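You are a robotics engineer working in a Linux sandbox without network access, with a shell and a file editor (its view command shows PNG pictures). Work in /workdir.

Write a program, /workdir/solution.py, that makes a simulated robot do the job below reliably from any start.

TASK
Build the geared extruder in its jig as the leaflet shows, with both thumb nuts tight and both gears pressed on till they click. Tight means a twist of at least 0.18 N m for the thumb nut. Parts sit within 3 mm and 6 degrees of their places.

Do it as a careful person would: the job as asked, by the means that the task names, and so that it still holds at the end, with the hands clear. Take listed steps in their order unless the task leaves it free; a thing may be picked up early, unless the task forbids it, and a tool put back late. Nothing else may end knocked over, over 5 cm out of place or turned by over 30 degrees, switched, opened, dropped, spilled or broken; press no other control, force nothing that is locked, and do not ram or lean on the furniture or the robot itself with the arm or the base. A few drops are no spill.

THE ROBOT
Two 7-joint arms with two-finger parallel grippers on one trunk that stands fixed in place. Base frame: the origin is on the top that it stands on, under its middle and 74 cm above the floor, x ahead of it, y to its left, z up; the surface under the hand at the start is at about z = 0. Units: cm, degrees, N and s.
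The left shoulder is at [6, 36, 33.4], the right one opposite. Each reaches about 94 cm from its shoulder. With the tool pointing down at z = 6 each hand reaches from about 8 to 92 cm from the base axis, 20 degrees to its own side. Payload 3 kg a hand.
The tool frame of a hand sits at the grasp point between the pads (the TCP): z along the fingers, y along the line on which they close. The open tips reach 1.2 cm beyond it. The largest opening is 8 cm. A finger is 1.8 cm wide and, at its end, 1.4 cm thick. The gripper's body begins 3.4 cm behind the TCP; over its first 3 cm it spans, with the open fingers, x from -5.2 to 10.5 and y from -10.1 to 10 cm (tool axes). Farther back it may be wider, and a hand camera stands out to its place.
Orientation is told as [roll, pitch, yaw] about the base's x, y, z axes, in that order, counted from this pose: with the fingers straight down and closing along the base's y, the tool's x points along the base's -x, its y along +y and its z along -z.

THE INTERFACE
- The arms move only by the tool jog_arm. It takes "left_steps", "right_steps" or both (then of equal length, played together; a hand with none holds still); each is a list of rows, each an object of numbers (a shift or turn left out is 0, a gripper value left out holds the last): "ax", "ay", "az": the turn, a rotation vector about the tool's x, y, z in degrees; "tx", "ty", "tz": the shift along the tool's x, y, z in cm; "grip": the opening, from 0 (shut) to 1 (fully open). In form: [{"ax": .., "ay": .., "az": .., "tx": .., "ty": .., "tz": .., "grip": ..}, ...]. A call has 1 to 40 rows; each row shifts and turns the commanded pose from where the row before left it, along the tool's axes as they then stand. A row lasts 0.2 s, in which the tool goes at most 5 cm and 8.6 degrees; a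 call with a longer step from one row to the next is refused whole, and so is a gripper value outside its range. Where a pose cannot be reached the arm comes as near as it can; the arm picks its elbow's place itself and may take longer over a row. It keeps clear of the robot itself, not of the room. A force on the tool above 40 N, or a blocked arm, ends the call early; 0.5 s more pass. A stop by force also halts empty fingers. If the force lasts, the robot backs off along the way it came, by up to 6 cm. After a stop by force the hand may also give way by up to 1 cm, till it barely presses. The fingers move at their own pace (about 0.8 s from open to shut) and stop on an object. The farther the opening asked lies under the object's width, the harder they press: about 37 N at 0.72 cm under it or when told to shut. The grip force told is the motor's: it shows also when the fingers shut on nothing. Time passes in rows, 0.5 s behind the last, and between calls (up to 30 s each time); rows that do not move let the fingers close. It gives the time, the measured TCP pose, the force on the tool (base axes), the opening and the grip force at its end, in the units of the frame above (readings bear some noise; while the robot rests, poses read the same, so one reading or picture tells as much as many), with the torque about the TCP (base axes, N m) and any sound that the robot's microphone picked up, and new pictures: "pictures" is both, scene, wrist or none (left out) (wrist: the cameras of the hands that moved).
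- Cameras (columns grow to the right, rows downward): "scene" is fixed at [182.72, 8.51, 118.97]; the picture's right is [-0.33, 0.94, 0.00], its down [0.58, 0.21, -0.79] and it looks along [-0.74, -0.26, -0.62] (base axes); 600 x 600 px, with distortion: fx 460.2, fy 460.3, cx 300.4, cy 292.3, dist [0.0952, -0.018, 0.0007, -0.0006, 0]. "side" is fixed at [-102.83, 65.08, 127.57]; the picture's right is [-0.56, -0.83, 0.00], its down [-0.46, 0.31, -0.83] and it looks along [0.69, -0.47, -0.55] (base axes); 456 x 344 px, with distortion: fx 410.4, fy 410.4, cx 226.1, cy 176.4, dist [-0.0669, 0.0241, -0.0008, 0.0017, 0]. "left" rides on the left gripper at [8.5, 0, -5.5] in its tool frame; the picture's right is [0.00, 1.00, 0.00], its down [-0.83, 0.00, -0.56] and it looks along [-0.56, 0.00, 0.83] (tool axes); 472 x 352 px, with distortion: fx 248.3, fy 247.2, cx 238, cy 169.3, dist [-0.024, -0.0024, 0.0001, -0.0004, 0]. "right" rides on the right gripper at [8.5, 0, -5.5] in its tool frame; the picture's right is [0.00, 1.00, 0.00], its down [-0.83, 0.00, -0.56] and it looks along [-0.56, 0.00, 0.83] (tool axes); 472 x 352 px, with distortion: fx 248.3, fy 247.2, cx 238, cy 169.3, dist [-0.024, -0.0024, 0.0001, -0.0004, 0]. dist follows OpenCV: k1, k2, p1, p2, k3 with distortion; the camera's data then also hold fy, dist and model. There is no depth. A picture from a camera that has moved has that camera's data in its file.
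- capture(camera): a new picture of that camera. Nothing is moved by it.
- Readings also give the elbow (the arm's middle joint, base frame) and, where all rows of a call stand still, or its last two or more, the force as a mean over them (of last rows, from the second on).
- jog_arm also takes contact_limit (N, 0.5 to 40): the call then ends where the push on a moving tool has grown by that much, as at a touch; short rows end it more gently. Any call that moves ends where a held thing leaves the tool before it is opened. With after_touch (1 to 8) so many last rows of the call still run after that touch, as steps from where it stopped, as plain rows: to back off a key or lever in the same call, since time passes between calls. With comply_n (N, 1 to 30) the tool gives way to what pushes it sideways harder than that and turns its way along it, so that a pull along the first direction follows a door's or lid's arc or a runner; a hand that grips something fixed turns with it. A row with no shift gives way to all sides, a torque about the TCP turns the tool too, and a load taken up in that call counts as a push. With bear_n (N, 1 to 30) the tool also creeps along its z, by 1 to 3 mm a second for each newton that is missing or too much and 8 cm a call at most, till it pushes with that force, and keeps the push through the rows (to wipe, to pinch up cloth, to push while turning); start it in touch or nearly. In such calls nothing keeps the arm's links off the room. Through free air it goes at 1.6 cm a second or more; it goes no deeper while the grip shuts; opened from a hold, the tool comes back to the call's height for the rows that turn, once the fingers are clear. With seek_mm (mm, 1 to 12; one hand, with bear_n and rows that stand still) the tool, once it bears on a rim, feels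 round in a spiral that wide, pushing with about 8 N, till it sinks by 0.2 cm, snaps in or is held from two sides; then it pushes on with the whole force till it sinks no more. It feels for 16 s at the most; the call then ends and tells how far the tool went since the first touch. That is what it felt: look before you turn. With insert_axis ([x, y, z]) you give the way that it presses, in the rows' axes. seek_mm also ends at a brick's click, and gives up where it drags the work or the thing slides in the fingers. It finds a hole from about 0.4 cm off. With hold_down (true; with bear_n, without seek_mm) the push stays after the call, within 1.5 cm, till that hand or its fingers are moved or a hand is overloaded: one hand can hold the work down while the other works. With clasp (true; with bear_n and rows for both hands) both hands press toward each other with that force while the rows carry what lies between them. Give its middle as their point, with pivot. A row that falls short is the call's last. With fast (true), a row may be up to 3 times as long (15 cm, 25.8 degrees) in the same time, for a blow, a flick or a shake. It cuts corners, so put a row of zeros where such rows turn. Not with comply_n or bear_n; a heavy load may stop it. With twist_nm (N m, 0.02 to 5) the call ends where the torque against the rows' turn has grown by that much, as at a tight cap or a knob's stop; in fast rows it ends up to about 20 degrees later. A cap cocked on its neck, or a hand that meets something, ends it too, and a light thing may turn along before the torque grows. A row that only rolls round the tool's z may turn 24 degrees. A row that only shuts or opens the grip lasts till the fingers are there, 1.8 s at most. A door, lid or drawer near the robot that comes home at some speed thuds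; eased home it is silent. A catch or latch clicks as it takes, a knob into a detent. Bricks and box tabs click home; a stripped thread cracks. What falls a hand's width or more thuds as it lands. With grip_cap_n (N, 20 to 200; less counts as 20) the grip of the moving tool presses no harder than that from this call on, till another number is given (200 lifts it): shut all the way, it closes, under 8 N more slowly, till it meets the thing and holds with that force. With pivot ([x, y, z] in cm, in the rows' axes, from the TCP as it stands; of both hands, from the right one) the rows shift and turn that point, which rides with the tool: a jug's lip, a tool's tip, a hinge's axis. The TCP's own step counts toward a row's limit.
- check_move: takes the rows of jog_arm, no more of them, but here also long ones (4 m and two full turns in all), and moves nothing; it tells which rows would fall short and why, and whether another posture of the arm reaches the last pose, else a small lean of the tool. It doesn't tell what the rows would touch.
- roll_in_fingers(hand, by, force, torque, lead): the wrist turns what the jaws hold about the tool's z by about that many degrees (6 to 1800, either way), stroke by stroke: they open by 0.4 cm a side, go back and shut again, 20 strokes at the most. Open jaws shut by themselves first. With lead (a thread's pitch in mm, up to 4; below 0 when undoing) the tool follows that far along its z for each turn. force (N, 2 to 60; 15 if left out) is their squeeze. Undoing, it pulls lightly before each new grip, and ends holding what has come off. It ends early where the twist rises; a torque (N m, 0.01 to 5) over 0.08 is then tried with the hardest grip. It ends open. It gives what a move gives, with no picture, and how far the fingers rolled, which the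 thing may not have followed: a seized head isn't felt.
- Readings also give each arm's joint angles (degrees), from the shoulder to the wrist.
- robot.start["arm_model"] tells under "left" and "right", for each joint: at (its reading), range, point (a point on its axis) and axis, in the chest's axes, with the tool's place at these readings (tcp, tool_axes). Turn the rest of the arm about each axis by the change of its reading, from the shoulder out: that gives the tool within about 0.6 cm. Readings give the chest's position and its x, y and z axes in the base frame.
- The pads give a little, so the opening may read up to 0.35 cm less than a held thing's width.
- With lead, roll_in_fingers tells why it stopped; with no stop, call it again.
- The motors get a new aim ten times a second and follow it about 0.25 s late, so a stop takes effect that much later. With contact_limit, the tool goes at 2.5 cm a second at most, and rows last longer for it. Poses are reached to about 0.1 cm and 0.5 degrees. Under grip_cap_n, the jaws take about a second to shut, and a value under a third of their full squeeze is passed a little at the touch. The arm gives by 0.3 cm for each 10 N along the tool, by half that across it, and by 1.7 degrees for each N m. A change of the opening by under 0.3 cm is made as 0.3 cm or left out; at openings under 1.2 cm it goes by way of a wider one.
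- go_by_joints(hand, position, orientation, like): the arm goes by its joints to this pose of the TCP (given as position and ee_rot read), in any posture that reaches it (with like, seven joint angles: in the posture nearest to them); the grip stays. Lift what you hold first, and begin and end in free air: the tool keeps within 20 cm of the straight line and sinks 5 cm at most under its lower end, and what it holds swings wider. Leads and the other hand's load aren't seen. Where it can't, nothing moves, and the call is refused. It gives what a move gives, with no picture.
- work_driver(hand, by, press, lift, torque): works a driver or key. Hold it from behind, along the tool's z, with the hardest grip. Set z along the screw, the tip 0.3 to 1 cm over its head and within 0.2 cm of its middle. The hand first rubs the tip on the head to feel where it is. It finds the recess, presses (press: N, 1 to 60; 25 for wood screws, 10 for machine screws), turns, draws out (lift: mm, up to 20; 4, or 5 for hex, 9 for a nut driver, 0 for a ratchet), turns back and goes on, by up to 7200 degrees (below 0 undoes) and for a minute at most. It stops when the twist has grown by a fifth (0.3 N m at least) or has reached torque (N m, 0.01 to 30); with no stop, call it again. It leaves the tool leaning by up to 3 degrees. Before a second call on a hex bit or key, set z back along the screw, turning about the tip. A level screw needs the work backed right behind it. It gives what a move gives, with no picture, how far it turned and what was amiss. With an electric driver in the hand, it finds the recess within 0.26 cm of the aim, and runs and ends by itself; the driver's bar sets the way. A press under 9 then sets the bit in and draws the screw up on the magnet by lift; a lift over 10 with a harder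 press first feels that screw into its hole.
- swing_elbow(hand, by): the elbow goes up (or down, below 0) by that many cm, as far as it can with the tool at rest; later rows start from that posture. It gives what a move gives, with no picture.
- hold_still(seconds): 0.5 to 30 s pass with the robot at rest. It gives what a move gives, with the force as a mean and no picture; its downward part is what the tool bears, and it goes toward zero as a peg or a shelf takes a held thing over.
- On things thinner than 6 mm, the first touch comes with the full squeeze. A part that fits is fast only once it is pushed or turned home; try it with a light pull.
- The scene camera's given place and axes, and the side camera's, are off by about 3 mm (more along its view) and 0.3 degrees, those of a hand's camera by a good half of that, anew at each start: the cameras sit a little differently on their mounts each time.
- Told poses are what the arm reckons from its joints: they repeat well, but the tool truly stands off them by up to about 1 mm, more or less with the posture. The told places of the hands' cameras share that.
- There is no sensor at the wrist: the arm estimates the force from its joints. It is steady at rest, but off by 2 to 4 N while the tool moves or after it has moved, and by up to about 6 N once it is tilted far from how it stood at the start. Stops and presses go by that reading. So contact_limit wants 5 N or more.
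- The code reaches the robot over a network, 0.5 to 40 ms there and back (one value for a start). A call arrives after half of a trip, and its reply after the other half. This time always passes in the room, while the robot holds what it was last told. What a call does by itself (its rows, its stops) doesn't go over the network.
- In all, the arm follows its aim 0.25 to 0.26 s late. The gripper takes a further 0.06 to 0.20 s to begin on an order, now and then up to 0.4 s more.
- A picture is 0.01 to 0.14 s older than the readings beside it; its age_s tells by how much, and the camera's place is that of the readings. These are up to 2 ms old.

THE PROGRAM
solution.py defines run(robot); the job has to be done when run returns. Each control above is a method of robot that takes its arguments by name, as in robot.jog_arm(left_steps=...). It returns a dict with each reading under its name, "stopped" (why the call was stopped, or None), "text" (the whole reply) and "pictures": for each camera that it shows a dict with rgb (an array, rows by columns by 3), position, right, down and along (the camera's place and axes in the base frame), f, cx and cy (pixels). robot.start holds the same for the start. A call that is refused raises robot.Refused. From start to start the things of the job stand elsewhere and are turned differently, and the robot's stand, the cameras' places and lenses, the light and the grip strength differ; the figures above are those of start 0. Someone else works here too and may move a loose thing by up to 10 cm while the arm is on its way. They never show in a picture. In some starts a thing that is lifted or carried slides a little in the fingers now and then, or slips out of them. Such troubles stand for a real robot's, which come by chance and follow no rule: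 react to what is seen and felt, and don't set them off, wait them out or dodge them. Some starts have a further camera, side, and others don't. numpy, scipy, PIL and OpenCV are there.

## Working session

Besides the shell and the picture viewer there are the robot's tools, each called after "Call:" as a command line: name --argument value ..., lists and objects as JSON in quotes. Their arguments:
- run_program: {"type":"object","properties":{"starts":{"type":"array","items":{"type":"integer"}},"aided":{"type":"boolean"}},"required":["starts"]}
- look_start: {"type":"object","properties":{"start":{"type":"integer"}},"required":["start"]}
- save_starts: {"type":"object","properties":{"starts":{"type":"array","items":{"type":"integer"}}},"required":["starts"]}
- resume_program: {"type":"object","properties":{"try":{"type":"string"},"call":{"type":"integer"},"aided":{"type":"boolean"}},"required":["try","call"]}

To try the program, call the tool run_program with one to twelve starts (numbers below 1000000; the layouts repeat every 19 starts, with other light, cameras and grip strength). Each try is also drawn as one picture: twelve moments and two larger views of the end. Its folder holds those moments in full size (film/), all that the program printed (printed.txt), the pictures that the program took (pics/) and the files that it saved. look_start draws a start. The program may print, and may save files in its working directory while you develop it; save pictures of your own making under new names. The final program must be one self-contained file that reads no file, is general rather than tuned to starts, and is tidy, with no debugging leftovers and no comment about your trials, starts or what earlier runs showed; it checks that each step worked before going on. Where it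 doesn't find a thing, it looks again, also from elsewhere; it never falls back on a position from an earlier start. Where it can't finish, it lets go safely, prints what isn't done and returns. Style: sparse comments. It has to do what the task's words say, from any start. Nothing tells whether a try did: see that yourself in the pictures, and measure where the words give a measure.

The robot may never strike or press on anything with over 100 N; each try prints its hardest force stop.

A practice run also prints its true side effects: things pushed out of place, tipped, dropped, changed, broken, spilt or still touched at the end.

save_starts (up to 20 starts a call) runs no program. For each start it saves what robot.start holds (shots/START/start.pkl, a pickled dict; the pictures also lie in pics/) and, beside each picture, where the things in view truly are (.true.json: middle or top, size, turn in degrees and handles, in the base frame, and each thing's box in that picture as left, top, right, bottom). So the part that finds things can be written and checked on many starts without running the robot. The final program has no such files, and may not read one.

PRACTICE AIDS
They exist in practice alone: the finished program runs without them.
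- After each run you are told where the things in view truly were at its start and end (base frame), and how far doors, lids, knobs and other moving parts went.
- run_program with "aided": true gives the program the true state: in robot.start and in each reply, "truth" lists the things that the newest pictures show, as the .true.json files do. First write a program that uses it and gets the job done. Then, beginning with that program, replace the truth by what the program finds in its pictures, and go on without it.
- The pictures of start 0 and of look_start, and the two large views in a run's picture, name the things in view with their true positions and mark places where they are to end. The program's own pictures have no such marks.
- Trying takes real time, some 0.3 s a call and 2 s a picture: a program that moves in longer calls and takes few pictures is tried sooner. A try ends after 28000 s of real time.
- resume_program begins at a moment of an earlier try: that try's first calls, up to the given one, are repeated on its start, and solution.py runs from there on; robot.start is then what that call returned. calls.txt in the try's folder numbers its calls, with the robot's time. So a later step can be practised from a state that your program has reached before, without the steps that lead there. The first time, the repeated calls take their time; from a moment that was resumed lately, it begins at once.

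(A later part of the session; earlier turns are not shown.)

Call:
run_program --starts '[0,1,2,3,61,5,6,8,10,12,13,17]' --aided true

```text
start 0: the program ran to its end; ended at 2438 s after 1009 calls; force stops 0; side effects: none; picture: runs/033_start0/film.png
truly, at the start (base frame, cm): extruder motor middle [72.5, 13.0, 4.0], turned -129.0 degrees; sealed bearing middle [75.7, -3.0, 2.0], turned 180.0 degrees; drive shaft middle [64.2, -3.0, 3.4], turned 180.0 degrees; idler arm middle [73.0, -14.5, 1.8], turned 103.0 degrees; sealed bearing middle [70.2, -3.0, 2.0], turned 180.0 degrees; idler spring middle [77.8, 6.7, 1.4], turned -98.0 degrees; filament guide middle [38.6, -1.7, 1.8], turned -112.0 degrees; cover plate middle [47.7, -9.0, 2.1], turned -180.0 degrees; thumb nut middle [14.9, 1.4, 1.6], turned 125.0 degrees; thumb nut middle [22.8, -0.8, 1.6], turned 141.0 degrees; small gear middle [15.5, -12.4, 1.9], turned 83.0 degrees; large gear middle [29.5, -10.7, 1.9], turned -111.0 degrees; extruder leaflet middle [47.5, -30.2, 13.3], turned 180.0 degrees; extruder frame middle [47.7, 6.0, 3.6], turned -180.0 degrees; extruder kit board middle [47.7, -1.5, 1.0], turned -180.0 degrees
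truly, at the end (base frame, cm): extruder motor middle [51.0, 6.1, 4.5], turned -90.0 degrees; sealed bearing middle [44.5, 6.1, 4.2], turned 108.0 degrees; drive shaft middle [46.5, 6.1, 5.5], turned -105.0 degrees; idler arm middle [44.1, 6.8, 4.0], turned 177.0 degrees; sealed bearing middle [46.5, 6.1, 3.4], turned -75.0 degrees; idler spring middle [42.3, 8.2, 3.6], turned 0.0 degrees; filament guide middle [46.0, 8.8, 4.0], turned 180.0 degrees; cover plate middle [47.7, 6.2, 5.5], turned 180.0 degrees; thumb nut middle [54.3, 6.1, 6.6], turned 133.0 degrees; thumb nut middle [41.2, 6.1, 6.6], turned -175.0 degrees; small gear middle [51.0, 6.1, 7.0], turned 0.0 degrees; large gear middle [46.5, 6.1, 7.0], turned 143.0 degrees; extruder leaflet middle [47.5, -30.2, 13.3], turned 180.0 degrees
motor: it slipped out of the fingers
shaft bearing: it slipped out of the fingers
drive shaft: it slipped out of the fingers
idler arm: it slipped out of the fingers
filament guide: it slipped out of the fingers
first thumb nut: it slipped out of the fingers
large gear: it slipped out of the fingers
filament guide: it is not to be seen
filament guide: it is not to be seen
filament guide: it is not to be seen
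filament guide: it is not to be seen
filament guide: it is not to be seen
filament guide: it is not to be seen
filament guide: it is not to be seen
filament guide: it is not to be seen
FAILED filament guide Mishap('the filament guide could not be built in')
Not done: the filament guide is not built in.
built 11

start 1: the program ran to its end; ended at 3047 s after 888 calls; force stops 0; side effects: none; picture: runs/033_start1/film.png
truly, at the start (base frame, cm): extruder motor middle [40.8, -2.3, 4.0], turned -130.0 degrees; sealed bearing middle [75.7, -3.0, 2.0], turned -180.0 degrees; drive shaft middle [64.2, -3.0, 3.4], turned -180.0 degrees; idler arm middle [64.7, -10.1, 1.8], turned 173.0 degrees; sealed bearing middle [70.2, -3.0, 2.0], turned -180.0 degrees; idler spring middle [80.3, -12.2, 1.4], turned -8.0 degrees; filament guide middle [67.4, 14.6, 1.8], turned 55.0 degrees; cover plate middle [47.7, -9.0, 2.1], turned -180.0 degrees; thumb nut middle [25.7, 11.4, 1.6], turned 50.0 degrees; thumb nut middle [55.2, 13.9, 1.6], turned 146.0 degrees; small gear middle [46.3, -16.8, 1.9], turned 135.0 degrees; large gear middle [33.9, 12.0, 1.9], turned -109.0 degrees; extruder leaflet middle [50.7, -30.3, 13.3], turned -178.0 degrees; extruder kit board middle [47.7, -1.5, 1.0], turned -180.0 degrees; extruder frame middle [47.7, 6.0, 3.6], turned -180.0 degrees
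truly, at the end (base frame, cm): extruder motor middle [51.0, 5.9, 4.5], turned 0.0 degrees; drive shaft middle [46.5, 6.0, 5.5], turned -106.0 degrees; idler arm middle [44.2, 6.7, 4.0], turned 177.0 degrees; sealed bearing middle [46.5, 5.9, 3.4], turned -73.0 degrees; filament guide middle [63.8, 18.2, 0.7], turned -103.0 degrees; cover plate middle [47.8, 6.0, 5.5], turned 180.0 degrees; thumb nut middle [54.4, 6.0, 6.6], turned 66.0 degrees; thumb nut middle [41.3, 6.0, 6.6], turned -152.0 degrees; small gear middle [51.0, 5.9, 7.0], turned -66.0 degrees; large gear middle [46.5, 6.0, 7.0], turned -16.0 degrees; extruder leaflet middle [50.7, -30.3, 13.3], turned -178.0 degrees
shaft bearing: it slipped out of the fingers
idler bearing: it slipped out of the fingers
spring: it slipped out of the fingers
filament guide: it slipped out of the fingers
filament guide: the fingers cannot get at it
filament guide: the fingers cannot get at it
filament guide: the fingers cannot get at it
filament guide: the fingers cannot get at it
filament guide: the fingers cannot get at it
filament guide: the fingers cannot get at it
filament guide: the fingers cannot get at it
FAILED filament guide Mishap('the filament guide could not be built in')
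second thumb nut: it slipped out of the fingers
filament guide: the fingers met something on their way down
filament guide: the fingers met something on their way down
filament guide: the fingers met something on their way down
filament guide: the fingers met something on their way down
filament guide: the fingers met something on their way down
filament guide: the fingers met something on their way down
filament guide: the fingers met something on their way down
filament guide: the fingers met something on their way down
FAILED filament guide Mishap('the filament guide could not be built in')
small gear: it slipped out of the fingers
large gear: it slipped out of the fingers
filament guide: the fingers met something on their way down
filament guide: the fingers met something on their way down
filament guide: the fingers met something on their way down
filament guide: the fingers met something on their way down
filament guide: the fingers met something on their way down
filament guide: the fingers met something on their way down
filament guide: the fingers met something on their way down
filament guide: the fingers met something on their way down
FAILED filament guide Mishap('the filament guide could not be built in')
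Not done: the filament guide is not built in.
built 11

start 2: the program ran to its end; ended at 2048 s after 776 calls; force stops 0; side effects: none; picture: runs/033_start2/film.png
truly, at the start (base frame, cm): extruder motor middle [60.6, -10.5, 4.0], turned -153.0 degrees; sealed bearing middle [75.7, -3.0, 2.0], turned 180.0 degrees; drive shaft middle [64.2, -3.0, 3.4], turned 180.0 degrees; idler arm middle [80.8, 3.1, 1.8], turned 154.0 degrees; sealed bearing middle [70.2, -3.0, 2.0], turned 180.0 degrees; idler spring middle [52.8, 13.0, 1.4], turned -93.0 degrees; filament guide middle [76.0, -11.9, 1.8], turned -158.0 degrees; cover plate middle [47.7, -9.0, 2.1], turned -180.0 degrees; thumb nut middle [42.8, -16.2, 1.6], turned -103.0 degrees; thumb nut middle [19.8, 11.5, 1.6], turned -120.0 degrees; small gear middle [20.1, 6.1, 1.9], turned -83.0 degrees; large gear middle [31.7, -5.6, 1.9], turned 44.0 degrees; extruder leaflet middle [47.7, -29.5, 13.3], turned 180.0 degrees; extruder frame middle [47.7, 6.0, 3.6], turned -180.0 degrees; extruder kit board middle [47.7, -1.5, 1.0], turned -180.0 degrees
truly, at the end (base frame, cm): extruder motor middle [51.0, 6.0, 4.5], turned -90.0 degrees; sealed bearing middle [44.5, 6.1, 4.2], turned 98.0 degrees; drive shaft middle [46.5, 6.0, 5.5], turned 36.0 degrees; idler arm middle [44.2, 6.8, 4.0], turned 178.0 degrees; sealed bearing middle [46.5, 6.0, 3.4], turned 23.0 degrees; idler spring middle [42.1, 8.0, 3.6], turned 0.0 degrees; filament guide middle [45.9, 8.8, 4.0], turned 180.0 degrees; cover plate middle [47.8, 6.1, 5.5], turned 180.0 degrees; thumb nut middle [54.4, 6.1, 6.6], turned 161.0 degrees; thumb nut middle [41.3, 6.1, 6.6], turned -49.0 degrees; small gear middle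 [51.0, 6.0, 7.0], turned 0.0 degrees; large gear middle [46.5, 6.0, 7.0], turned -47.0 degrees; extruder leaflet middle [47.7, -29.5, 13.3], turned 180.0 degrees
motor: it slipped out of the fingers
shaft bearing: it slipped out of the fingers
drive shaft: it slipped out of the fingers
Looking at the drive shaft: the arm did not get there (None)
Looking at the drive shaft: the arm did not get there (None)
idler arm: it slipped out of the fingers
spring: it slipped out of the fingers
first thumb nut: it slipped out of the fingers
second thumb nut: it slipped out of the fingers
small gear: it slipped out of the fingers
The extruder is built.
built 12

start 3: the program ran to its end; ended at 2758 s after 719 calls; force stops 5, the hardest at 89 N; side effects: ex frame was pushed out of place; picture: runs/033_start3/film.png
truly, at the start (base frame, cm): extruder motor middle [69.6, -15.2, 4.0], turned -33.0 degrees; sealed bearing middle [75.7, -3.0, 2.0], turned -180.0 degrees; drive shaft middle [64.2, -3.0, 3.4], turned 180.0 degrees; idler arm middle [79.3, 14.2, 1.8], turned 123.0 degrees; sealed bearing middle [70.2, -3.0, 2.0], turned -180.0 degrees; idler spring middle [56.0, 0.5, 1.4], turned 63.0 degrees; filament guide middle [46.0, -14.9, 1.8], turned -123.0 degrees; cover plate middle [47.7, -9.0, 2.1], turned -180.0 degrees; thumb nut middle [14.6, 10.9, 1.6], turned 42.0 degrees; thumb nut middle [24.2, -16.6, 1.6], turned -136.0 degrees; small gear middle [41.1, -3.1, 1.9], turned 45.0 degrees; large gear middle [13.5, -8.4, 1.8], turned 71.0 degrees; extruder leaflet middle [46.1, -30.7, 13.3], turned -178.0 degrees; extruder frame middle [47.7, 6.0, 3.6], turned -180.0 degrees; extruder kit board middle [47.7, -1.5, 1.0], turned -180.0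 degrees; blue network lead middle [93.0, 12.8, 0.3]
truly, at the end (base frame, cm): extruder motor middle [41.8, -1.3, 4.5], turned -92.0 degrees; sealed bearing middle [47.2, -5.7, 2.0], turned -99.0 degrees; drive shaft middle [37.3, -1.0, 5.5], turned 94.0 degrees; idler arm middle [34.9, -0.2, 4.0], turned 178.0 degrees; sealed bearing middle [37.3, -1.0, 3.4], turned 4.0 degrees; idler spring middle [53.5, 1.0, 1.4], turned -37.0 degrees; filament guide middle [36.2, 3.4, 1.5], turned 1.0 degrees; cover plate middle [48.5, -9.0, 2.1], turned -158.0 degrees; thumb nut middle [32.1, -0.8, 6.6], turned 86.0 degrees; thumb nut middle [23.6, -16.7, 1.6], turned -136.0 degrees; small gear middle [48.9, 0.5, 1.9], turned 11.0 degrees; large gear middle [12.7, -8.6, 1.8], turned 71.0 degrees; extruder kit board middle [47.1, -1.6, 1.0], turned -180.0 degrees; extruder frame middle [38.6, -1.1, 3.6], turned 177.0 degrees; extruder leaflet middle [46.1, -30.7, 13.3], turned -178.0 degrees
shaft bearing: it slipped out of the fingers
idler bearing: it slipped out of the fingers
idler bearing: it is no longer where it was
idler bearing: the fingers cannot get at it
idler bearing: the fingers cannot get at it
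idler bearing: the fingers cannot get at it
idler bearing: the fingers cannot get at it
idler bearing: the fingers cannot get at it
idler bearing: the fingers cannot get at it
FAILED idler bearing Mishap('the idler bearing could not be built in')
spring: it slipped out of the fingers
spring: the fingers cannot get at it
spring: the fingers cannot get at it
spring: the fingers cannot get at it
spring: the fingers cannot get at it
spring: the fingers cannot get at it
spring: the fingers cannot get at it
spring: the fingers cannot get at it
FAILED spring Mishap('the spring could not be built in')
cover plate: the fingers met something beside it
cover plate: the fingers met something beside it
cover plate: the fingers met something beside it
cover plate: the fingers met something beside it
cover plate: the fingers met something beside it
cover plate: the fingers met something beside it
cover plate: the fingers met something beside it
cover plate: the fingers met something beside it
FAILED cover plate Mishap('the cover plate could not be built in')
first thumb nut: it slipped out of the fingers
first thumb nut: the arm did not get there (stopped in row 19 (right hand): the force on the tool passed its limit at 46 N (the readings are from after the stop); the commanded pose is now the measured one)
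thumb nut: the arm did not get there (stopped in row 9 (right hand): the force on the tool passed its limit at 50 N (the readings are from after the stop); the commanded pose is now the measured one)
first thumb nut: it does not go in
thumb nut: the arm did not get there (stopped in row 23 (right hand): the force on the tool passed its limit at 48 N (the readings are from after the stop); the commanded pose is now the measured one)
first thumb nut: it does not go in
thumb nut: the arm did not get there (stopped in row 19 (right hand): the force on the tool passed its limit at 46 N (the readings are from after the stop); the commanded pose is now the measured one)
Looking at the thumb nut: the arm did not get there (stopped in row 12 (left hand): the force on the tool passed its limit at 89 N (the readings are from after the stop); the commanded pose is now the measured one)
first thumb nut: it is not to be seen
built 5

start 61: the program ran to its end; ended at 1782 s after 724 calls; force stops 0; side effects: none; picture: runs/033_start61/film.png
truly, at the start (base frame, cm): extruder motor middle [59.5, -10.0, 4.0], turned 158.0 degrees; sealed bearing middle [75.7, -3.0, 2.0], turned 180.0 degrees; drive shaft middle [64.2, -3.0, 3.4], turned 180.0 degrees; idler arm middle [78.0, -15.2, 1.8], turned -130.0 degrees; sealed bearing middle [70.2, -3.0, 2.0], turned 180.0 degrees; idler spring middle [65.9, -11.0, 1.4], turned -15.0 degrees; filament guide middle [85.1, 0.2, 1.0], turned -64.0 degrees; cover plate middle [47.7, -9.0, 2.1], turned -180.0 degrees; thumb nut middle [32.1, 13.3, 1.6], turned 163.0 degrees; thumb nut middle [42.9, -14.6, 1.6], turned -97.0 degrees; small gear middle [19.8, -14.9, 1.9], turned -129.0 degrees; large gear middle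 [44.3, 14.9, 1.9], turned 16.0 degrees; extruder leaflet middle [44.4, -30.3, 13.3], turned 180.0 degrees; extruder frame middle [47.7, 6.0, 3.6], turned -180.0 degrees; extruder kit board middle [47.7, -1.5, 1.0], turned -180.0 degrees; blue network lead middle [93.0, 12.8, 0.3]
truly, at the end (base frame, cm): extruder motor middle [51.0, 5.9, 4.5], turned -89.0 degrees; sealed bearing middle [44.4, 6.0, 4.2], turned 44.0 degrees; drive shaft middle [46.5, 6.0, 5.5], turned -59.0 degrees; idler arm middle [44.1, 6.7, 4.0], turned 179.0 degrees; idler spring middle [42.1, 8.0, 3.6], turned 0.0 degrees; filament guide middle [45.9, 8.7, 4.0], turned -180.0 degrees; cover plate middle [47.7, 6.0, 5.5], turned 180.0 degrees; thumb nut middle [41.2, 5.9, 6.6], turned -150.0 degrees; thumb nut middle [54.3, 5.9, 6.6], turned 102.0 degrees; small gear middle [51.0, 5.9, 7.0], turned 1.0 degrees; large gear middle [46.5, 6.0, 7.0], turned 98.0 degrees; extruder leaflet middle [44.4, -30.3, 13.3], turned 180.0 degrees
motor: it slipped out of the fingers
shaft bearing: it slipped out of the fingers
drive shaft: it slipped out of the fingers
idler arm: it slipped out of the fingers
idler bearing: it slipped out of the fingers
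second thumb nut: it slipped out of the fingers
large gear: it slipped out of the fingers
The extruder is built.
built 12

start 5: the program ran to its end; ended at 2172 s after 771 calls; force stops 0; side effects: none; picture: runs/033_start5/film.png
truly, at the start (base frame, cm): extruder motor middle [52.4, 15.0, 4.0], turned -69.0 degrees; sealed bearing middle [75.7, -3.0, 2.0], turned 180.0 degrees; drive shaft middle [64.2, -3.0, 3.4], turned 180.0 degrees; idler arm middle [84.8, 7.5, 1.2], turned -19.0 degrees; sealed bearing middle [70.2, -3.0, 2.0], turned 180.0 degrees; idler spring middle [66.1, 10.1, 1.7], turned -74.0 degrees; filament guide middle [65.5, -10.5, 1.8], turned -146.0 degrees; cover plate middle [47.7, -9.0, 2.1], turned -180.0 degrees; thumb nut middle [27.9, -1.3, 1.6], turned 172.0 degrees; thumb nut middle [37.9, 13.4, 1.6], turned -28.0 degrees; small gear middle [30.8, -8.0, 1.9], turned -78.0 degrees; large gear middle [18.2, 13.0, 1.9], turned -87.0 degrees; extruder leaflet middle [47.4, -29.9, 13.3], turned -179.0 degrees; extruder kit board middle [47.7, -1.5, 1.0], turned -180.0 degrees; extruder frame middle [47.7, 6.0, 3.6], turned -180.0 degrees
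truly, at the end (base frame, cm): extruder motor middle [51.0, 5.9, 4.5], turned 0.0 degrees; drive shaft middle [46.5, 5.9, 5.5], turned -101.0 degrees; idler arm middle [43.9, 6.7, 4.0], turned -179.0 degrees; idler spring middle [42.1, 7.9, 3.6], turned 180.0 degrees; filament guide middle [46.0, 8.7, 4.0], turned 180.0 degrees; cover plate middle [47.9, 5.9, 5.5], turned 180.0 degrees; thumb nut middle [54.4, 5.9, 6.6], turned -105.0 degrees; thumb nut middle [41.3, 5.9, 6.6], turned -24.0 degrees; small gear middle [51.0, 5.9, 7.0], turned 99.0 degrees; large gear middle [46.5, 5.9, 7.0], turned -16.0 degrees; extruder leaflet middle [47.4, -29.9, 13.3], turned -179.0 degrees
idler arm: it slipped out of the fingers
idler arm: the fingers cannot get at it
idler arm: the fingers met something beside it
idler bearing: it slipped out of the fingers
cover plate: it slipped out of the fingers
cover plate: it does not go in
cover plate: it is no longer where it was
first thumb nut: it slipped out of the fingers
second thumb nut: it slipped out of the fingers
small gear: it slipped out of the fingers
The extruder is built.
built 12

start 6: the program ran to its end; ended at 2321 s after 951 calls; force stops 0; side effects: none; picture: runs/033_start6/film.png
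truly, at the start (base frame, cm): extruder motor middle [65.6, 12.3, 4.0], turned -95.0 degrees; sealed bearing middle [75.7, -3.0, 2.0], turned 180.0 degrees; drive shaft middle [64.2, -3.0, 3.4], turned 180.0 degrees; idler arm middle [58.0, 15.0, 1.8], turned 9.0 degrees; sealed bearing middle [70.2, -3.0, 2.0], turned 180.0 degrees; idler spring middle [61.8, 0.1, 1.4], turned -6.0 degrees; filament guide middle [60.5, -13.2, 1.8], turned -123.0 degrees; cover plate middle [47.7, -9.0, 2.1], turned -180.0 degrees; thumb nut middle [42.0, -2.8, 1.6], turned -112.0 degrees; thumb nut middle [36.1, -14.4, 1.6], turned 47.0 degrees; small gear middle [52.8, 13.9, 1.9], turned -46.0 degrees; large gear middle [19.1, -8.3, 1.9], turned 145.0 degrees; extruder leaflet middle [50.0, -31.6, 13.3], turned -180.0 degrees; extruder kit board middle [47.7, -1.5, 1.0], turned -180.0 degrees; extruder frame middle [47.7, 6.0, 3.6], turned -180.0 degrees
truly, at the end (base frame, cm): extruder motor middle [51.0, 5.9, 4.5], turned -180.0 degrees; idler arm middle [44.2, 6.8, 4.0], turned 178.0 degrees; filament guide middle [46.0, 9.0, 3.8], turned -180.0 degrees; cover plate middle [47.8, 6.0, 5.5], turned 180.0 degrees; thumb nut middle [41.3, 6.0, 6.6], turned -59.0 degrees; thumb nut middle [54.4, 6.0, 6.6], turned -58.0 degrees; small gear middle [51.0, 5.9, 7.0], turned -26.0 degrees; large gear middle [46.6, 6.0, 7.0], turned -92.0 degrees; extruder leaflet middle [50.0, -31.6, 13.3], turned -180.0 degrees
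motor: it slipped out of the fingers
spring: it slipped out of the fingers
filament guide: the fingers met something on their way down
filament guide: the fingers met something on their way down
filament guide: the fingers met something on their way down
filament guide: the fingers met something on their way down
filament guide: the fingers met something on their way down
filament guide: the fingers met something on their way down
filament guide: the fingers met something on their way down
filament guide: the fingers met something on their way down
FAILED filament guide Mishap('the filament guide could not be built in')
small gear: it slipped out of the fingers
large gear: it slipped out of the fingers
filament guide: it is not to be seen
filament guide: it is not to be seen
filament guide: it is not to be seen
filament guide: it is not to be seen
filament guide: it is not to be seen
filament guide: it is not to be seen
filament guide: it is not to be seen
filament guide: it is not to be seen
FAILED filament guide Mishap('the filament guide could not be built in')
Not done: the filament guide is not built in.
built 11

start 8: the program ran to its end; ended at 3868 s after 1102 calls; force stops 1, the hardest at 40 N; side effects: none; picture: runs/033_start8/film.png
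truly, at the start (base frame, cm): extruder motor middle [78.6, 11.4, 4.0], turned 132.0 degrees; sealed bearing middle [75.7, -3.0, 2.0], turned 180.0 degrees; drive shaft middle [64.2, -3.0, 3.4], turned 180.0 degrees; idler arm middle [85.2, -4.9, 1.0], turned 3.0 degrees; sealed bearing middle [70.2, -3.0, 2.0], turned 180.0 degrees; idler spring middle [45.8, 11.0, 1.4], turned 175.0 degrees; filament guide middle [54.7, -3.8, 1.8], turned -39.0 degrees; cover plate middle [47.7, -9.0, 2.1], turned -180.0 degrees; thumb nut middle [37.2, -13.2, 1.6], turned 0.0 degrees; thumb nut middle [38.4, -2.1, 1.6], turned -145.0 degrees; large gear middle [17.1, 2.8, 1.9], turned 166.0 degrees; extruder leaflet middle [46.3, -31.0, 13.3], turned 179.0 degrees; extruder kit board middle [47.7, -1.5, 1.0], turned -180.0 degrees; extruder frame middle [47.7, 6.0, 3.6], turned -180.0 degrees
truly, at the end (base frame, cm): extruder motor middle [50.8, 6.1, 4.5], turned -180.0 degrees; sealed bearing middle [44.4, 6.1, 4.2], turned 21.0 degrees; drive shaft middle [46.4, 6.0, 5.5], turned -105.0 degrees; idler arm middle [44.0, 6.8, 4.0], turned 180.0 degrees; idler spring middle [42.0, 8.0, 3.6], turned -179.0 degrees; filament guide middle [45.9, 8.8, 4.0], turned 177.0 degrees; cover plate middle [47.6, -3.6, 1.1], turned -180.0 degrees; thumb nut middle [41.2, 6.1, 6.6], turned -66.0 degrees; small gear middle [34.5, -4.8, 1.9], turned -61.0 degrees; large gear middle [17.1, 2.8, 1.9], turned 166.0 degrees; extruder kit board middle [47.7, -1.5, 1.0], turned 180.0 degrees; extruder frame middle [47.7, 6.0, 3.6], turned 180.0 degrees; extruder leaflet middle [46.3, -31.1, 13.3], turned 179.0 degrees
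shaft bearing: it slipped out of the fingers
shaft bearing: it is no longer where it was
idler arm: it is no longer where it was
idler arm: it slipped out of the fingers
idler bearing: it slipped out of the fingers
filament guide: it slipped out of the fingers
FAILED filament guide Mishap('the filament guide could not be built in')
cover plate: it slipped out of the fingers
cover plate: the fingers cannot get at it
cover plate: the fingers cannot get at it
cover plate: the fingers cannot get at it
cover plate: the fingers cannot get at it
cover plate: the fingers cannot get at it
cover plate: the fingers cannot get at it
cover plate: the fingers cannot get at it
FAILED cover plate Mishap('the cover plate could not be built in')
second thumb nut: it slipped out of the fingers
small gear: it slipped out of the fingers
built 9

start 10: the program ran to its end; ended at 1764 s after 631 calls; force stops 0; side effects: none; picture: runs/033_start10/film.png
truly, at the start (base frame, cm): extruder motor middle [75.9, -14.3, 4.0], turned 154.0 degrees; sealed bearing middle [75.7, -3.0, 2.0], turned -180.0 degrees; drive shaft middle [64.2, -3.0, 3.4], turned -180.0 degrees; idler arm middle [56.4, -1.2, 1.8], turned 104.0 degrees; sealed bearing middle [70.2, -3.0, 2.0], turned -180.0 degrees; idler spring middle [80.1, -4.7, 1.4], turned 162.0 degrees; filament guide middle [59.9, 7.4, 1.8], turned -95.0 degrees; cover plate middle [47.7, -9.0, 2.1], turned -180.0 degrees; thumb nut middle [16.7, -0.7, 1.6], turned -67.0 degrees; thumb nut middle [14.4, -11.6, 1.6], turned -63.0 degrees; small gear middle [15.5, 10.6, 1.9], turned -167.0 degrees; large gear middle [27.7, 9.5, 1.9], turned 71.0 degrees; extruder leaflet middle [50.1, -30.5, 13.3], turned 180.0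 degrees; extruder frame middle [47.7, 6.0, 3.6], turned -180.0 degrees; extruder kit board middle [47.7, -1.5, 1.0], turned -180.0 degrees
truly, at the end (base frame, cm): extruder motor middle [51.0, 6.1, 4.5], turned 90.0 degrees; sealed bearing middle [44.4, 6.1, 4.2], turned 102.0 degrees; drive shaft middle [46.5, 6.1, 5.5], turned 105.0 degrees; idler arm middle [44.1, 6.9, 4.0], turned 178.0 degrees; sealed bearing middle [46.4, 6.0, 3.4], turned 118.0 degrees; idler spring middle [42.2, 8.2, 3.6], turned 0.0 degrees; filament guide middle [46.0, 8.9, 4.0], turned 180.0 degrees; cover plate middle [48.1, -3.2, 1.1], turned -180.0 degrees; thumb nut middle [41.2, 6.1, 6.6], turned -18.0 degrees; thumb nut middle [54.3, 6.1, 6.6], turned 5.0 degrees; small gear middle [51.0, 6.1, 7.0], turned 67.0 degrees; large gear middle [46.5, 6.1, 7.0], turned -37.0 degrees; extruder leaflet middle [50.1, -30.5, 13.3], turned 180.0 degrees
cover plate: it slipped out of the fingers
cover plate: the fingers cannot get at it
cover plate: the fingers cannot get at it
cover plate: the fingers cannot get at it
cover plate: the fingers cannot get at it
cover plate: the fingers cannot get at it
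cover plate: the fingers cannot get at it
cover plate: the fingers cannot get at it
FAILED cover plate Mishap('the cover plate could not be built in')
second thumb nut: it slipped out of the fingers
Not done: the cover plate is not built in.
built 11

start 12: the program ran to its end; ended at 2191 s after 852 calls; force stops 0; side effects: none; picture: runs/033_start12/film.png
truly, at the start (base frame, cm): extruder motor middle [75.5, -10.2, 4.0], turned -19.0 degrees; sealed bearing middle [75.7, -3.0, 2.0], turned -180.0 degrees; drive shaft middle [64.2, -3.0, 3.4], turned -180.0 degrees; idler arm middle [65.2, 9.5, 2.2], turned 29.0 degrees; sealed bearing middle [70.2, -3.0, 2.0], turned -180.0 degrees; idler spring middle [84.2, -3.1, 0.6], turned 21.0 degrees; filament guide middle [76.3, 1.0, 1.8], turned -174.0 degrees; cover plate middle [47.7, -9.0, 2.1], turned -180.0 degrees; thumb nut middle [47.8, -15.4, 1.6], turned -9.0 degrees; thumb nut middle [35.0, 7.7, 1.6], turned -118.0 degrees; small gear middle [27.9, -11.3, 1.9], turned -50.0 degrees; large gear middle [17.0, -6.9, 1.9], turned -78.0 degrees; extruder leaflet middle [49.3, -30.8, 13.3], turned -179.0 degrees; extruder kit board middle [47.7, -1.5, 1.0], turned -180.0 degrees; extruder frame middle [47.7, 6.0, 3.6], turned -180.0 degrees
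truly, at the end (base frame, cm): extruder motor middle [50.9, 6.0, 4.5], turned -90.0 degrees; sealed bearing middle [44.4, 6.1, 4.2], turned 127.0 degrees; drive shaft middle [46.4, 6.0, 5.5], turned 105.0 degrees; idler arm middle [44.1, 6.8, 4.0], turned 179.0 degrees; sealed bearing middle [46.4, 6.0, 3.4], turned -2.0 degrees; filament guide middle [45.9, 8.8, 4.0], turned -180.0 degrees; cover plate middle [47.7, 6.0, 5.5], turned -180.0 degrees; thumb nut middle [54.3, 6.1, 6.6], turned -115.0 degrees; thumb nut middle [41.2, 6.0, 6.6], turned -107.0 degrees; small gear middle [50.9, 6.0, 7.0], turned -131.0 degrees; large gear middle [46.4, 6.0, 7.0], turned 154.0 degrees; extruder leaflet middle [49.3, -30.8, 13.3], turned -179.0 degrees
shaft bearing: it slipped out of the fingers
idler arm: it slipped out of the fingers
idler bearing: it slipped out of the fingers
spring: it slipped out of the fingers
cover plate: it slipped out of the fingers
second thumb nut: it slipped out of the fingers
small gear: it slipped out of the fingers
large gear: it slipped out of the fingers
filament guide: the fingers met something on their way down
filament guide: the fingers met something on their way down
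The extruder is built.
built 12

start 13: the program ran to its end; ended at 2205 s after 784 calls; force stops 0; side effects: none; picture: runs/033_start13/film.png
truly, at the start (base frame, cm): extruder motor middle [55.3, 13.9, 4.0], turned 0.0 degrees; sealed bearing middle [70.7, -3.0, 2.0], turned 180.0 degrees; drive shaft middle [59.2, -3.0, 3.4], turned 180.0 degrees; idler arm middle [76.1, 13.4, 1.8], turned -131.0 degrees; sealed bearing middle [65.2, -3.0, 2.0], turned 180.0 degrees; idler spring middle [79.8, 5.3, 0.9], turned -177.0 degrees; filament guide middle [66.1, -7.0, 1.8], turned 10.0 degrees; cover plate middle [42.7, -9.0, 2.1], turned -180.0 degrees; thumb nut middle [47.8, -3.0, 1.6], turned 166.0 degrees; thumb nut middle [27.3, 14.8, 1.6], turned 162.0 degrees; small gear middle [18.7, -15.8, 1.9], turned -104.0 degrees; large gear middle [10.0, 7.5, 1.9], turned -107.0 degrees; extruder leaflet middle [42.1, -31.1, 13.3], turned -178.0 degrees; extruder kit board middle [42.7, -1.5, 1.0], turned -180.0 degrees; extruder frame middle [42.7, 6.0, 3.6], turned -180.0 degrees
truly, at the end (base frame, cm): extruder motor middle [46.0, 6.0, 4.5], turned 90.0 degrees; sealed bearing middle [39.3, 6.0, 4.2], turned -107.0 degrees; drive shaft middle [41.4, 6.0, 5.5], turned -47.0 degrees; idler arm middle [39.0, 6.8, 4.0], turned 180.0 degrees; sealed bearing middle [41.4, 5.9, 3.4], turned -136.0 degrees; idler spring middle [37.1, 7.9, 3.6], turned 0.0 degrees; filament guide middle [40.9, 8.7, 4.0], turned 180.0 degrees; cover plate middle [42.7, 6.0, 5.5], turned -180.0 degrees; thumb nut middle [49.3, 6.0, 6.6], turned -126.0 degrees; thumb nut middle [36.2, 6.0, 6.6], turned 178.0 degrees; small gear middle [46.0, 6.1, 7.0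], turned 23.0 degrees; large gear middle [41.4, 6.0, 7.0], turned 96.0 degrees; extruder leaflet middle [42.1, -31.1, 13.3], turned -178.0 degrees
shaft bearing: it slipped out of the fingers
drive shaft: it slipped out of the fingers
idler arm: it slipped out of the fingers
filament guide: it slipped out of the fingers
first thumb nut: it slipped out of the fingers
small gear: it slipped out of the fingers
large gear: the arm did not get there (None)
large gear: it slipped out of the fingers
large gear: it slipped out of the fingers
The extruder is built.
built 12

start 17: the program ran to its end; ended at 2143 s after 815 calls; force stops 0; side effects: none; picture: runs/033_start17/film.png
truly, at the start (base frame, cm): extruder motor middle [54.0, 14.6, 4.0], turned -95.0 degrees; sealed bearing middle [75.7, -3.0, 2.0], turned 180.0 degrees; drive shaft middle [64.2, -3.0, 3.4], turned 180.0 degrees; idler arm middle [58.7, -12.2, 1.8], turned -10.0 degrees; sealed bearing middle [70.2, -3.0, 2.0], turned 180.0 degrees; idler spring middle [79.1, -9.3, 1.4], turned 96.0 degrees; filament guide middle [68.6, 11.6, 1.8], turned -37.0 degrees; cover plate middle [47.7, -9.0, 2.1], turned -180.0 degrees; thumb nut middle [35.5, -11.4, 1.6], turned -99.0 degrees; thumb nut middle [15.9, -13.8, 1.6], turned 84.0 degrees; small gear middle [37.6, -0.3, 1.9], turned -109.0 degrees; large gear middle [17.0, 6.9, 1.9], turned -86.0 degrees; extruder leaflet middle [49.8, -30.7, 13.3], turned 179.0 degrees; extruder frame middle [47.7, 6.0, 3.6], turned -180.0 degrees; extruder kit board middle [47.7, -1.5, 1.0], turned -180.0 degrees
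truly, at the end (base frame, cm): extruder motor middle [51.0, 6.0, 4.5], turned 0.0 degrees; drive shaft middle [46.5, 6.0, 5.5], turned -106.0 degrees; idler arm middle [44.2, 6.7, 4.0], turned 178.0 degrees; sealed bearing middle [46.5, 5.9, 3.4], turned -77.0 degrees; filament guide middle [46.0, 8.7, 4.0], turned 180.0 degrees; cover plate middle [47.8, 5.9, 5.5], turned 180.0 degrees; thumb nut middle [41.3, 6.0, 6.6], turned 33.0 degrees; thumb nut middle [54.4, 6.0, 6.6], turned 116.0 degrees; small gear middle [51.0, 6.0, 7.0], turned 158.0 degrees; large gear middle [46.5, 6.0, 7.0], turned 157.0 degrees; extruder leaflet middle [49.8, -30.7, 13.3], turned 179.0 degrees
motor: it slipped out of the fingers
shaft bearing: it slipped out of the fingers
drive shaft: it slipped out of the fingers
idler arm: it slipped out of the fingers
idler bearing: it slipped out of the fingers
spring: it slipped out of the fingers
first thumb nut: it slipped out of the fingers
second thumb nut: it slipped out of the fingers
second thumb nut: it slipped out of the fingers
filament guide: the fingers met something on their way down
filament guide: the fingers met something on their way down
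filament guide: the fingers met something on their way down
filament guide: the fingers met something on their way down
filament guide: the fingers met something on their way down
large gear: it slipped out of the fingers
The extruder is built.
built 12
```

```bash
cd /workdir
for x in "10 cover" "8 cover" "1 guide" "3 bearing" "3 spring" "5 idler.arm"; do set -- $x; echo "== $x"; grep -B5 -m1 "$2.*cannot get" runs/033_start$1/log.txt | grep -v "track\|nudge\|LEAF" | cut -c1-170; done; echo; awk '/STEP 7/,/STEP 8/' runs/033_start8/log.txt | grep "examine\|plan\|PRINT\|inserted\|MISFIT" | head -24 | cut -c1-170
```

```text
== 10 cover
[313 728] >> search
[317 738] spot cover plate 0.18 [50.27 -19.98 1.27] yaw 180.0 tilt 56.0
[321 751] examine cover plate 0.46 [50.27 -20.4 1.1] yaw -178.3 tilt 65.4 | true [48.1 -3.3 1.1] yaw -180.0 tilt 0 err [2.17 -17.37 0.12]
[321 751] plan NONE
[321 751] PRINT cover plate: the fingers cannot get at it
== 8 cover
[579 2151] >> search
[583 2161] spot cover plate 0.42 [42.91 -20.28 1.73] yaw 180.0 tilt 28.0
[587 2175] examine cover plate 0.45 [45.77 -20.91 1.01] yaw -171.5 tilt 65.9 | true [48.1 -3.6 1.1] yaw -180.0 tilt 0 err [-2.32 -17.58 0.03]
[587 2175] plan NONE
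[587 2175] PRINT cover plate: the fingers cannot get at it
== 1 guide
[324 769] >> search
[328 784] spot filament guide 0.68 [64.58 17.48 1.09] yaw -8.1 tilt 91.8
[332 795] examine filament guide 0.77 [64.69 17.61 0.71] yaw -9.8 tilt 90.0 | true [63.8 18.2 0.7] yaw -103.0 tilt 90 err [-0.01 0.09 0.01]
[332 795] plan NONE
[332 795] PRINT filament guide: the fingers cannot get at it
== 3 bearing
[210 577] plan 20.67 left gap 3.8 yaw 174 lean 19 tips [0. 0. 0.4] via [27.71 10.57 1.99] yaw 90.0 tilt 90.0
[214 615] examine bearing 0.44 [45.03 4.84 3.63] yaw -178.1 tilt 58.4 | true [46.4 6.1 3.4] yaw 7.0 tilt 0 err [-1.71 -1.25 0.44]
[214 615] plan NONE
[214 615] PRINT idler bearing: the fingers cannot get at it
== 3 spring
[281 1069] spot spring 0.67 [54.29 1.31 1.25] yaw 143.0 tilt 0.0
[285 1077] examine spring 0.59 [54.16 1.33 1.42] yaw 142.4 tilt 15.0 | true [54.2 1.3 1.4] yaw -37.0 tilt 101 err [-0.04 0.03 0.02]
[285 1077] plan NONE
[285 1077] PRINT spring: the fingers cannot get at it
== 5 idler.arm
[131 358] spot idler arm 0.73 [88.5 11.11 1.4] yaw -165.0 tilt 159.0
[135 371] swin {'hand': 'left' 'by': 30} p [84.14 9.51 7.52] F [-2.0 -0.2 -1.5] Tz 0.04 gap 8.0
[136 372] examine idler arm 0.76 [88.21 11.1 1.55] yaw 167.3 tilt 88.3 | true [87.0 8.4 1.2] yaw -83.0 tilt 88 err [-0.01 -0.04 -0.04]
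[136 372] plan NONE
[136 372] PRINT idler arm: the fingers cannot get at it

[381 897] plan 0.89 left gap 2.8 yaw 46 lean 7 direct
[385 909] examine filament guide 0.73 [55.03 -3.38 0.83] yaw 139.4 tilt 0.0 | true [54.7 -3.8 1.8] yaw -39.0 tilt 0 err [-0. 0.02 0.03]
[385 909] plan 0.72 left gap 2.8 yaw 49 lean 0 direct
[395 931] PRINT filament guide: it slipped out of the fingers
[398 936] plan 0.63 left gap 2.8 yaw 47 lean 0 direct
[402 943] examine filament guide 0.36 [54.45 -3.85 0.8] yaw 141.0 tilt 0.0 | true [54.2 -4.1 1.5] yaw -34.0 tilt 36 err [-0.07 -0.16 0.3]
[410 968] examine filament guide 0.61 [54.15 -4.2 2.72] yaw -38.3 tilt 145.2 | true [54.2 -4.1 1.5] yaw -34.0 tilt 36 err [0.05 0. 0.11]
[410 968] plan 109.45 left gap 2.8 yaw -124 lean 20 tips [0. 0.05 1.59] via [33.17 -6.71 2.8] yaw 0.0 tilt 180.0
[426 1031] plan 26.85 left gap 2.8 yaw 33 lean 32 tips [0. -0.1 0.77] via [27.2 10.09 1.8] yaw 150.0 tilt 105.0
[430 1068] examine filament guide 0.70 [33.21 -6.65 2.86] yaw 68.4 tilt 180.0 | true [32.7 -6.9 1.8] yaw -60.0 tilt 0 err [0.07 0. 0.06]
[430 1068] plan 26.83 left gap 2.8 yaw 33 lean 32 tips [0. -0.1 0.77] via [27.2 10.09 1.8] yaw 150.0 tilt 105.0
[445 1131] plan 11.23 right gap 2.8 yaw -120 lean 30 tips [0. -0.08 1.69] via [29.84 -6.17 0.93] yaw 30.0 tilt 15.0
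[451 1156] examine filament guide 0.63 [28.17 11.72 1.3] yaw -30.9 tilt 90.0 | true [27.6 10.9 1.9] yaw 149.0 tilt 90 err [0.05 -0.04 -0.09]
[451 1156] plan 11.37 left gap 2.8 yaw -121 lean 45 tips [0. 0.14 0.69] via [26.5 3.04 0.93] yaw -90.0 tilt 15.0
[452 1176] plan 17.99 right gap 2.8 yaw -121 lean 0 tips [0. -0.4 1.4] via [26.24 2.18 1.3] yaw 150.0 tilt 90.0
[457 1218] examine filament guide 0.72 [28.16 11.74 1.3] yaw -31.1 tilt 90.0 | true [27.6 10.9 1.9] yaw 149.0 tilt 90 err [0.05 -0.02 -0.09]
[457 1218] plan 11.37 left gap 2.8 yaw -121 lean 45 tips [0. 0.14 0.69] via [26.5 3.04 0.93] yaw -90.0 tilt 15.0
[459 1235] plan 17.98 right gap 2.8 yaw -121 lean 0 tips [0. -0.4 1.4] via [26.24 2.18 1.3] yaw 150.0 tilt 90.0
[464 1277] examine filament guide 0.71 [28.16 11.72 1.31] yaw -30.7 tilt 90.0 | true [27.6 10.9 1.9] yaw 149.0 tilt 90 err [0.05 -0.04 -0.07]
[464 1277] plan 11.37 left gap 2.8 yaw -121 lean 45 tips [0. 0.14 0.69] via [26.5 3.04 0.93] yaw -90.0 tilt 15.0
[466 1294] plan 17.99 right gap 2.8 yaw -121 lean 0 tips [0. -0.4 1.4] via [26.24 2.18 1.3] yaw 150.0 tilt 90.0
[471 1336] examine filament guide 0.72 [28.18 11.74 1.3] yaw -31.0 tilt 90.0 | true [27.6 10.9 1.9] yaw 149.0 tilt 90 err [0.06 -0.02 -0.09]
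[471 1336] plan 11.37 left gap 2.8 yaw -121 lean 45 tips [0. 0.14 0.69] via [26.5 3.04 0.93] yaw -90.0 tilt 15.0
[473 1351] plan 17.99 right gap 2.8 yaw -121 lean 0 tips [0. -0.4 1.4] via [26.24 2.18 1.3] yaw 150.0 tilt 90.0
```

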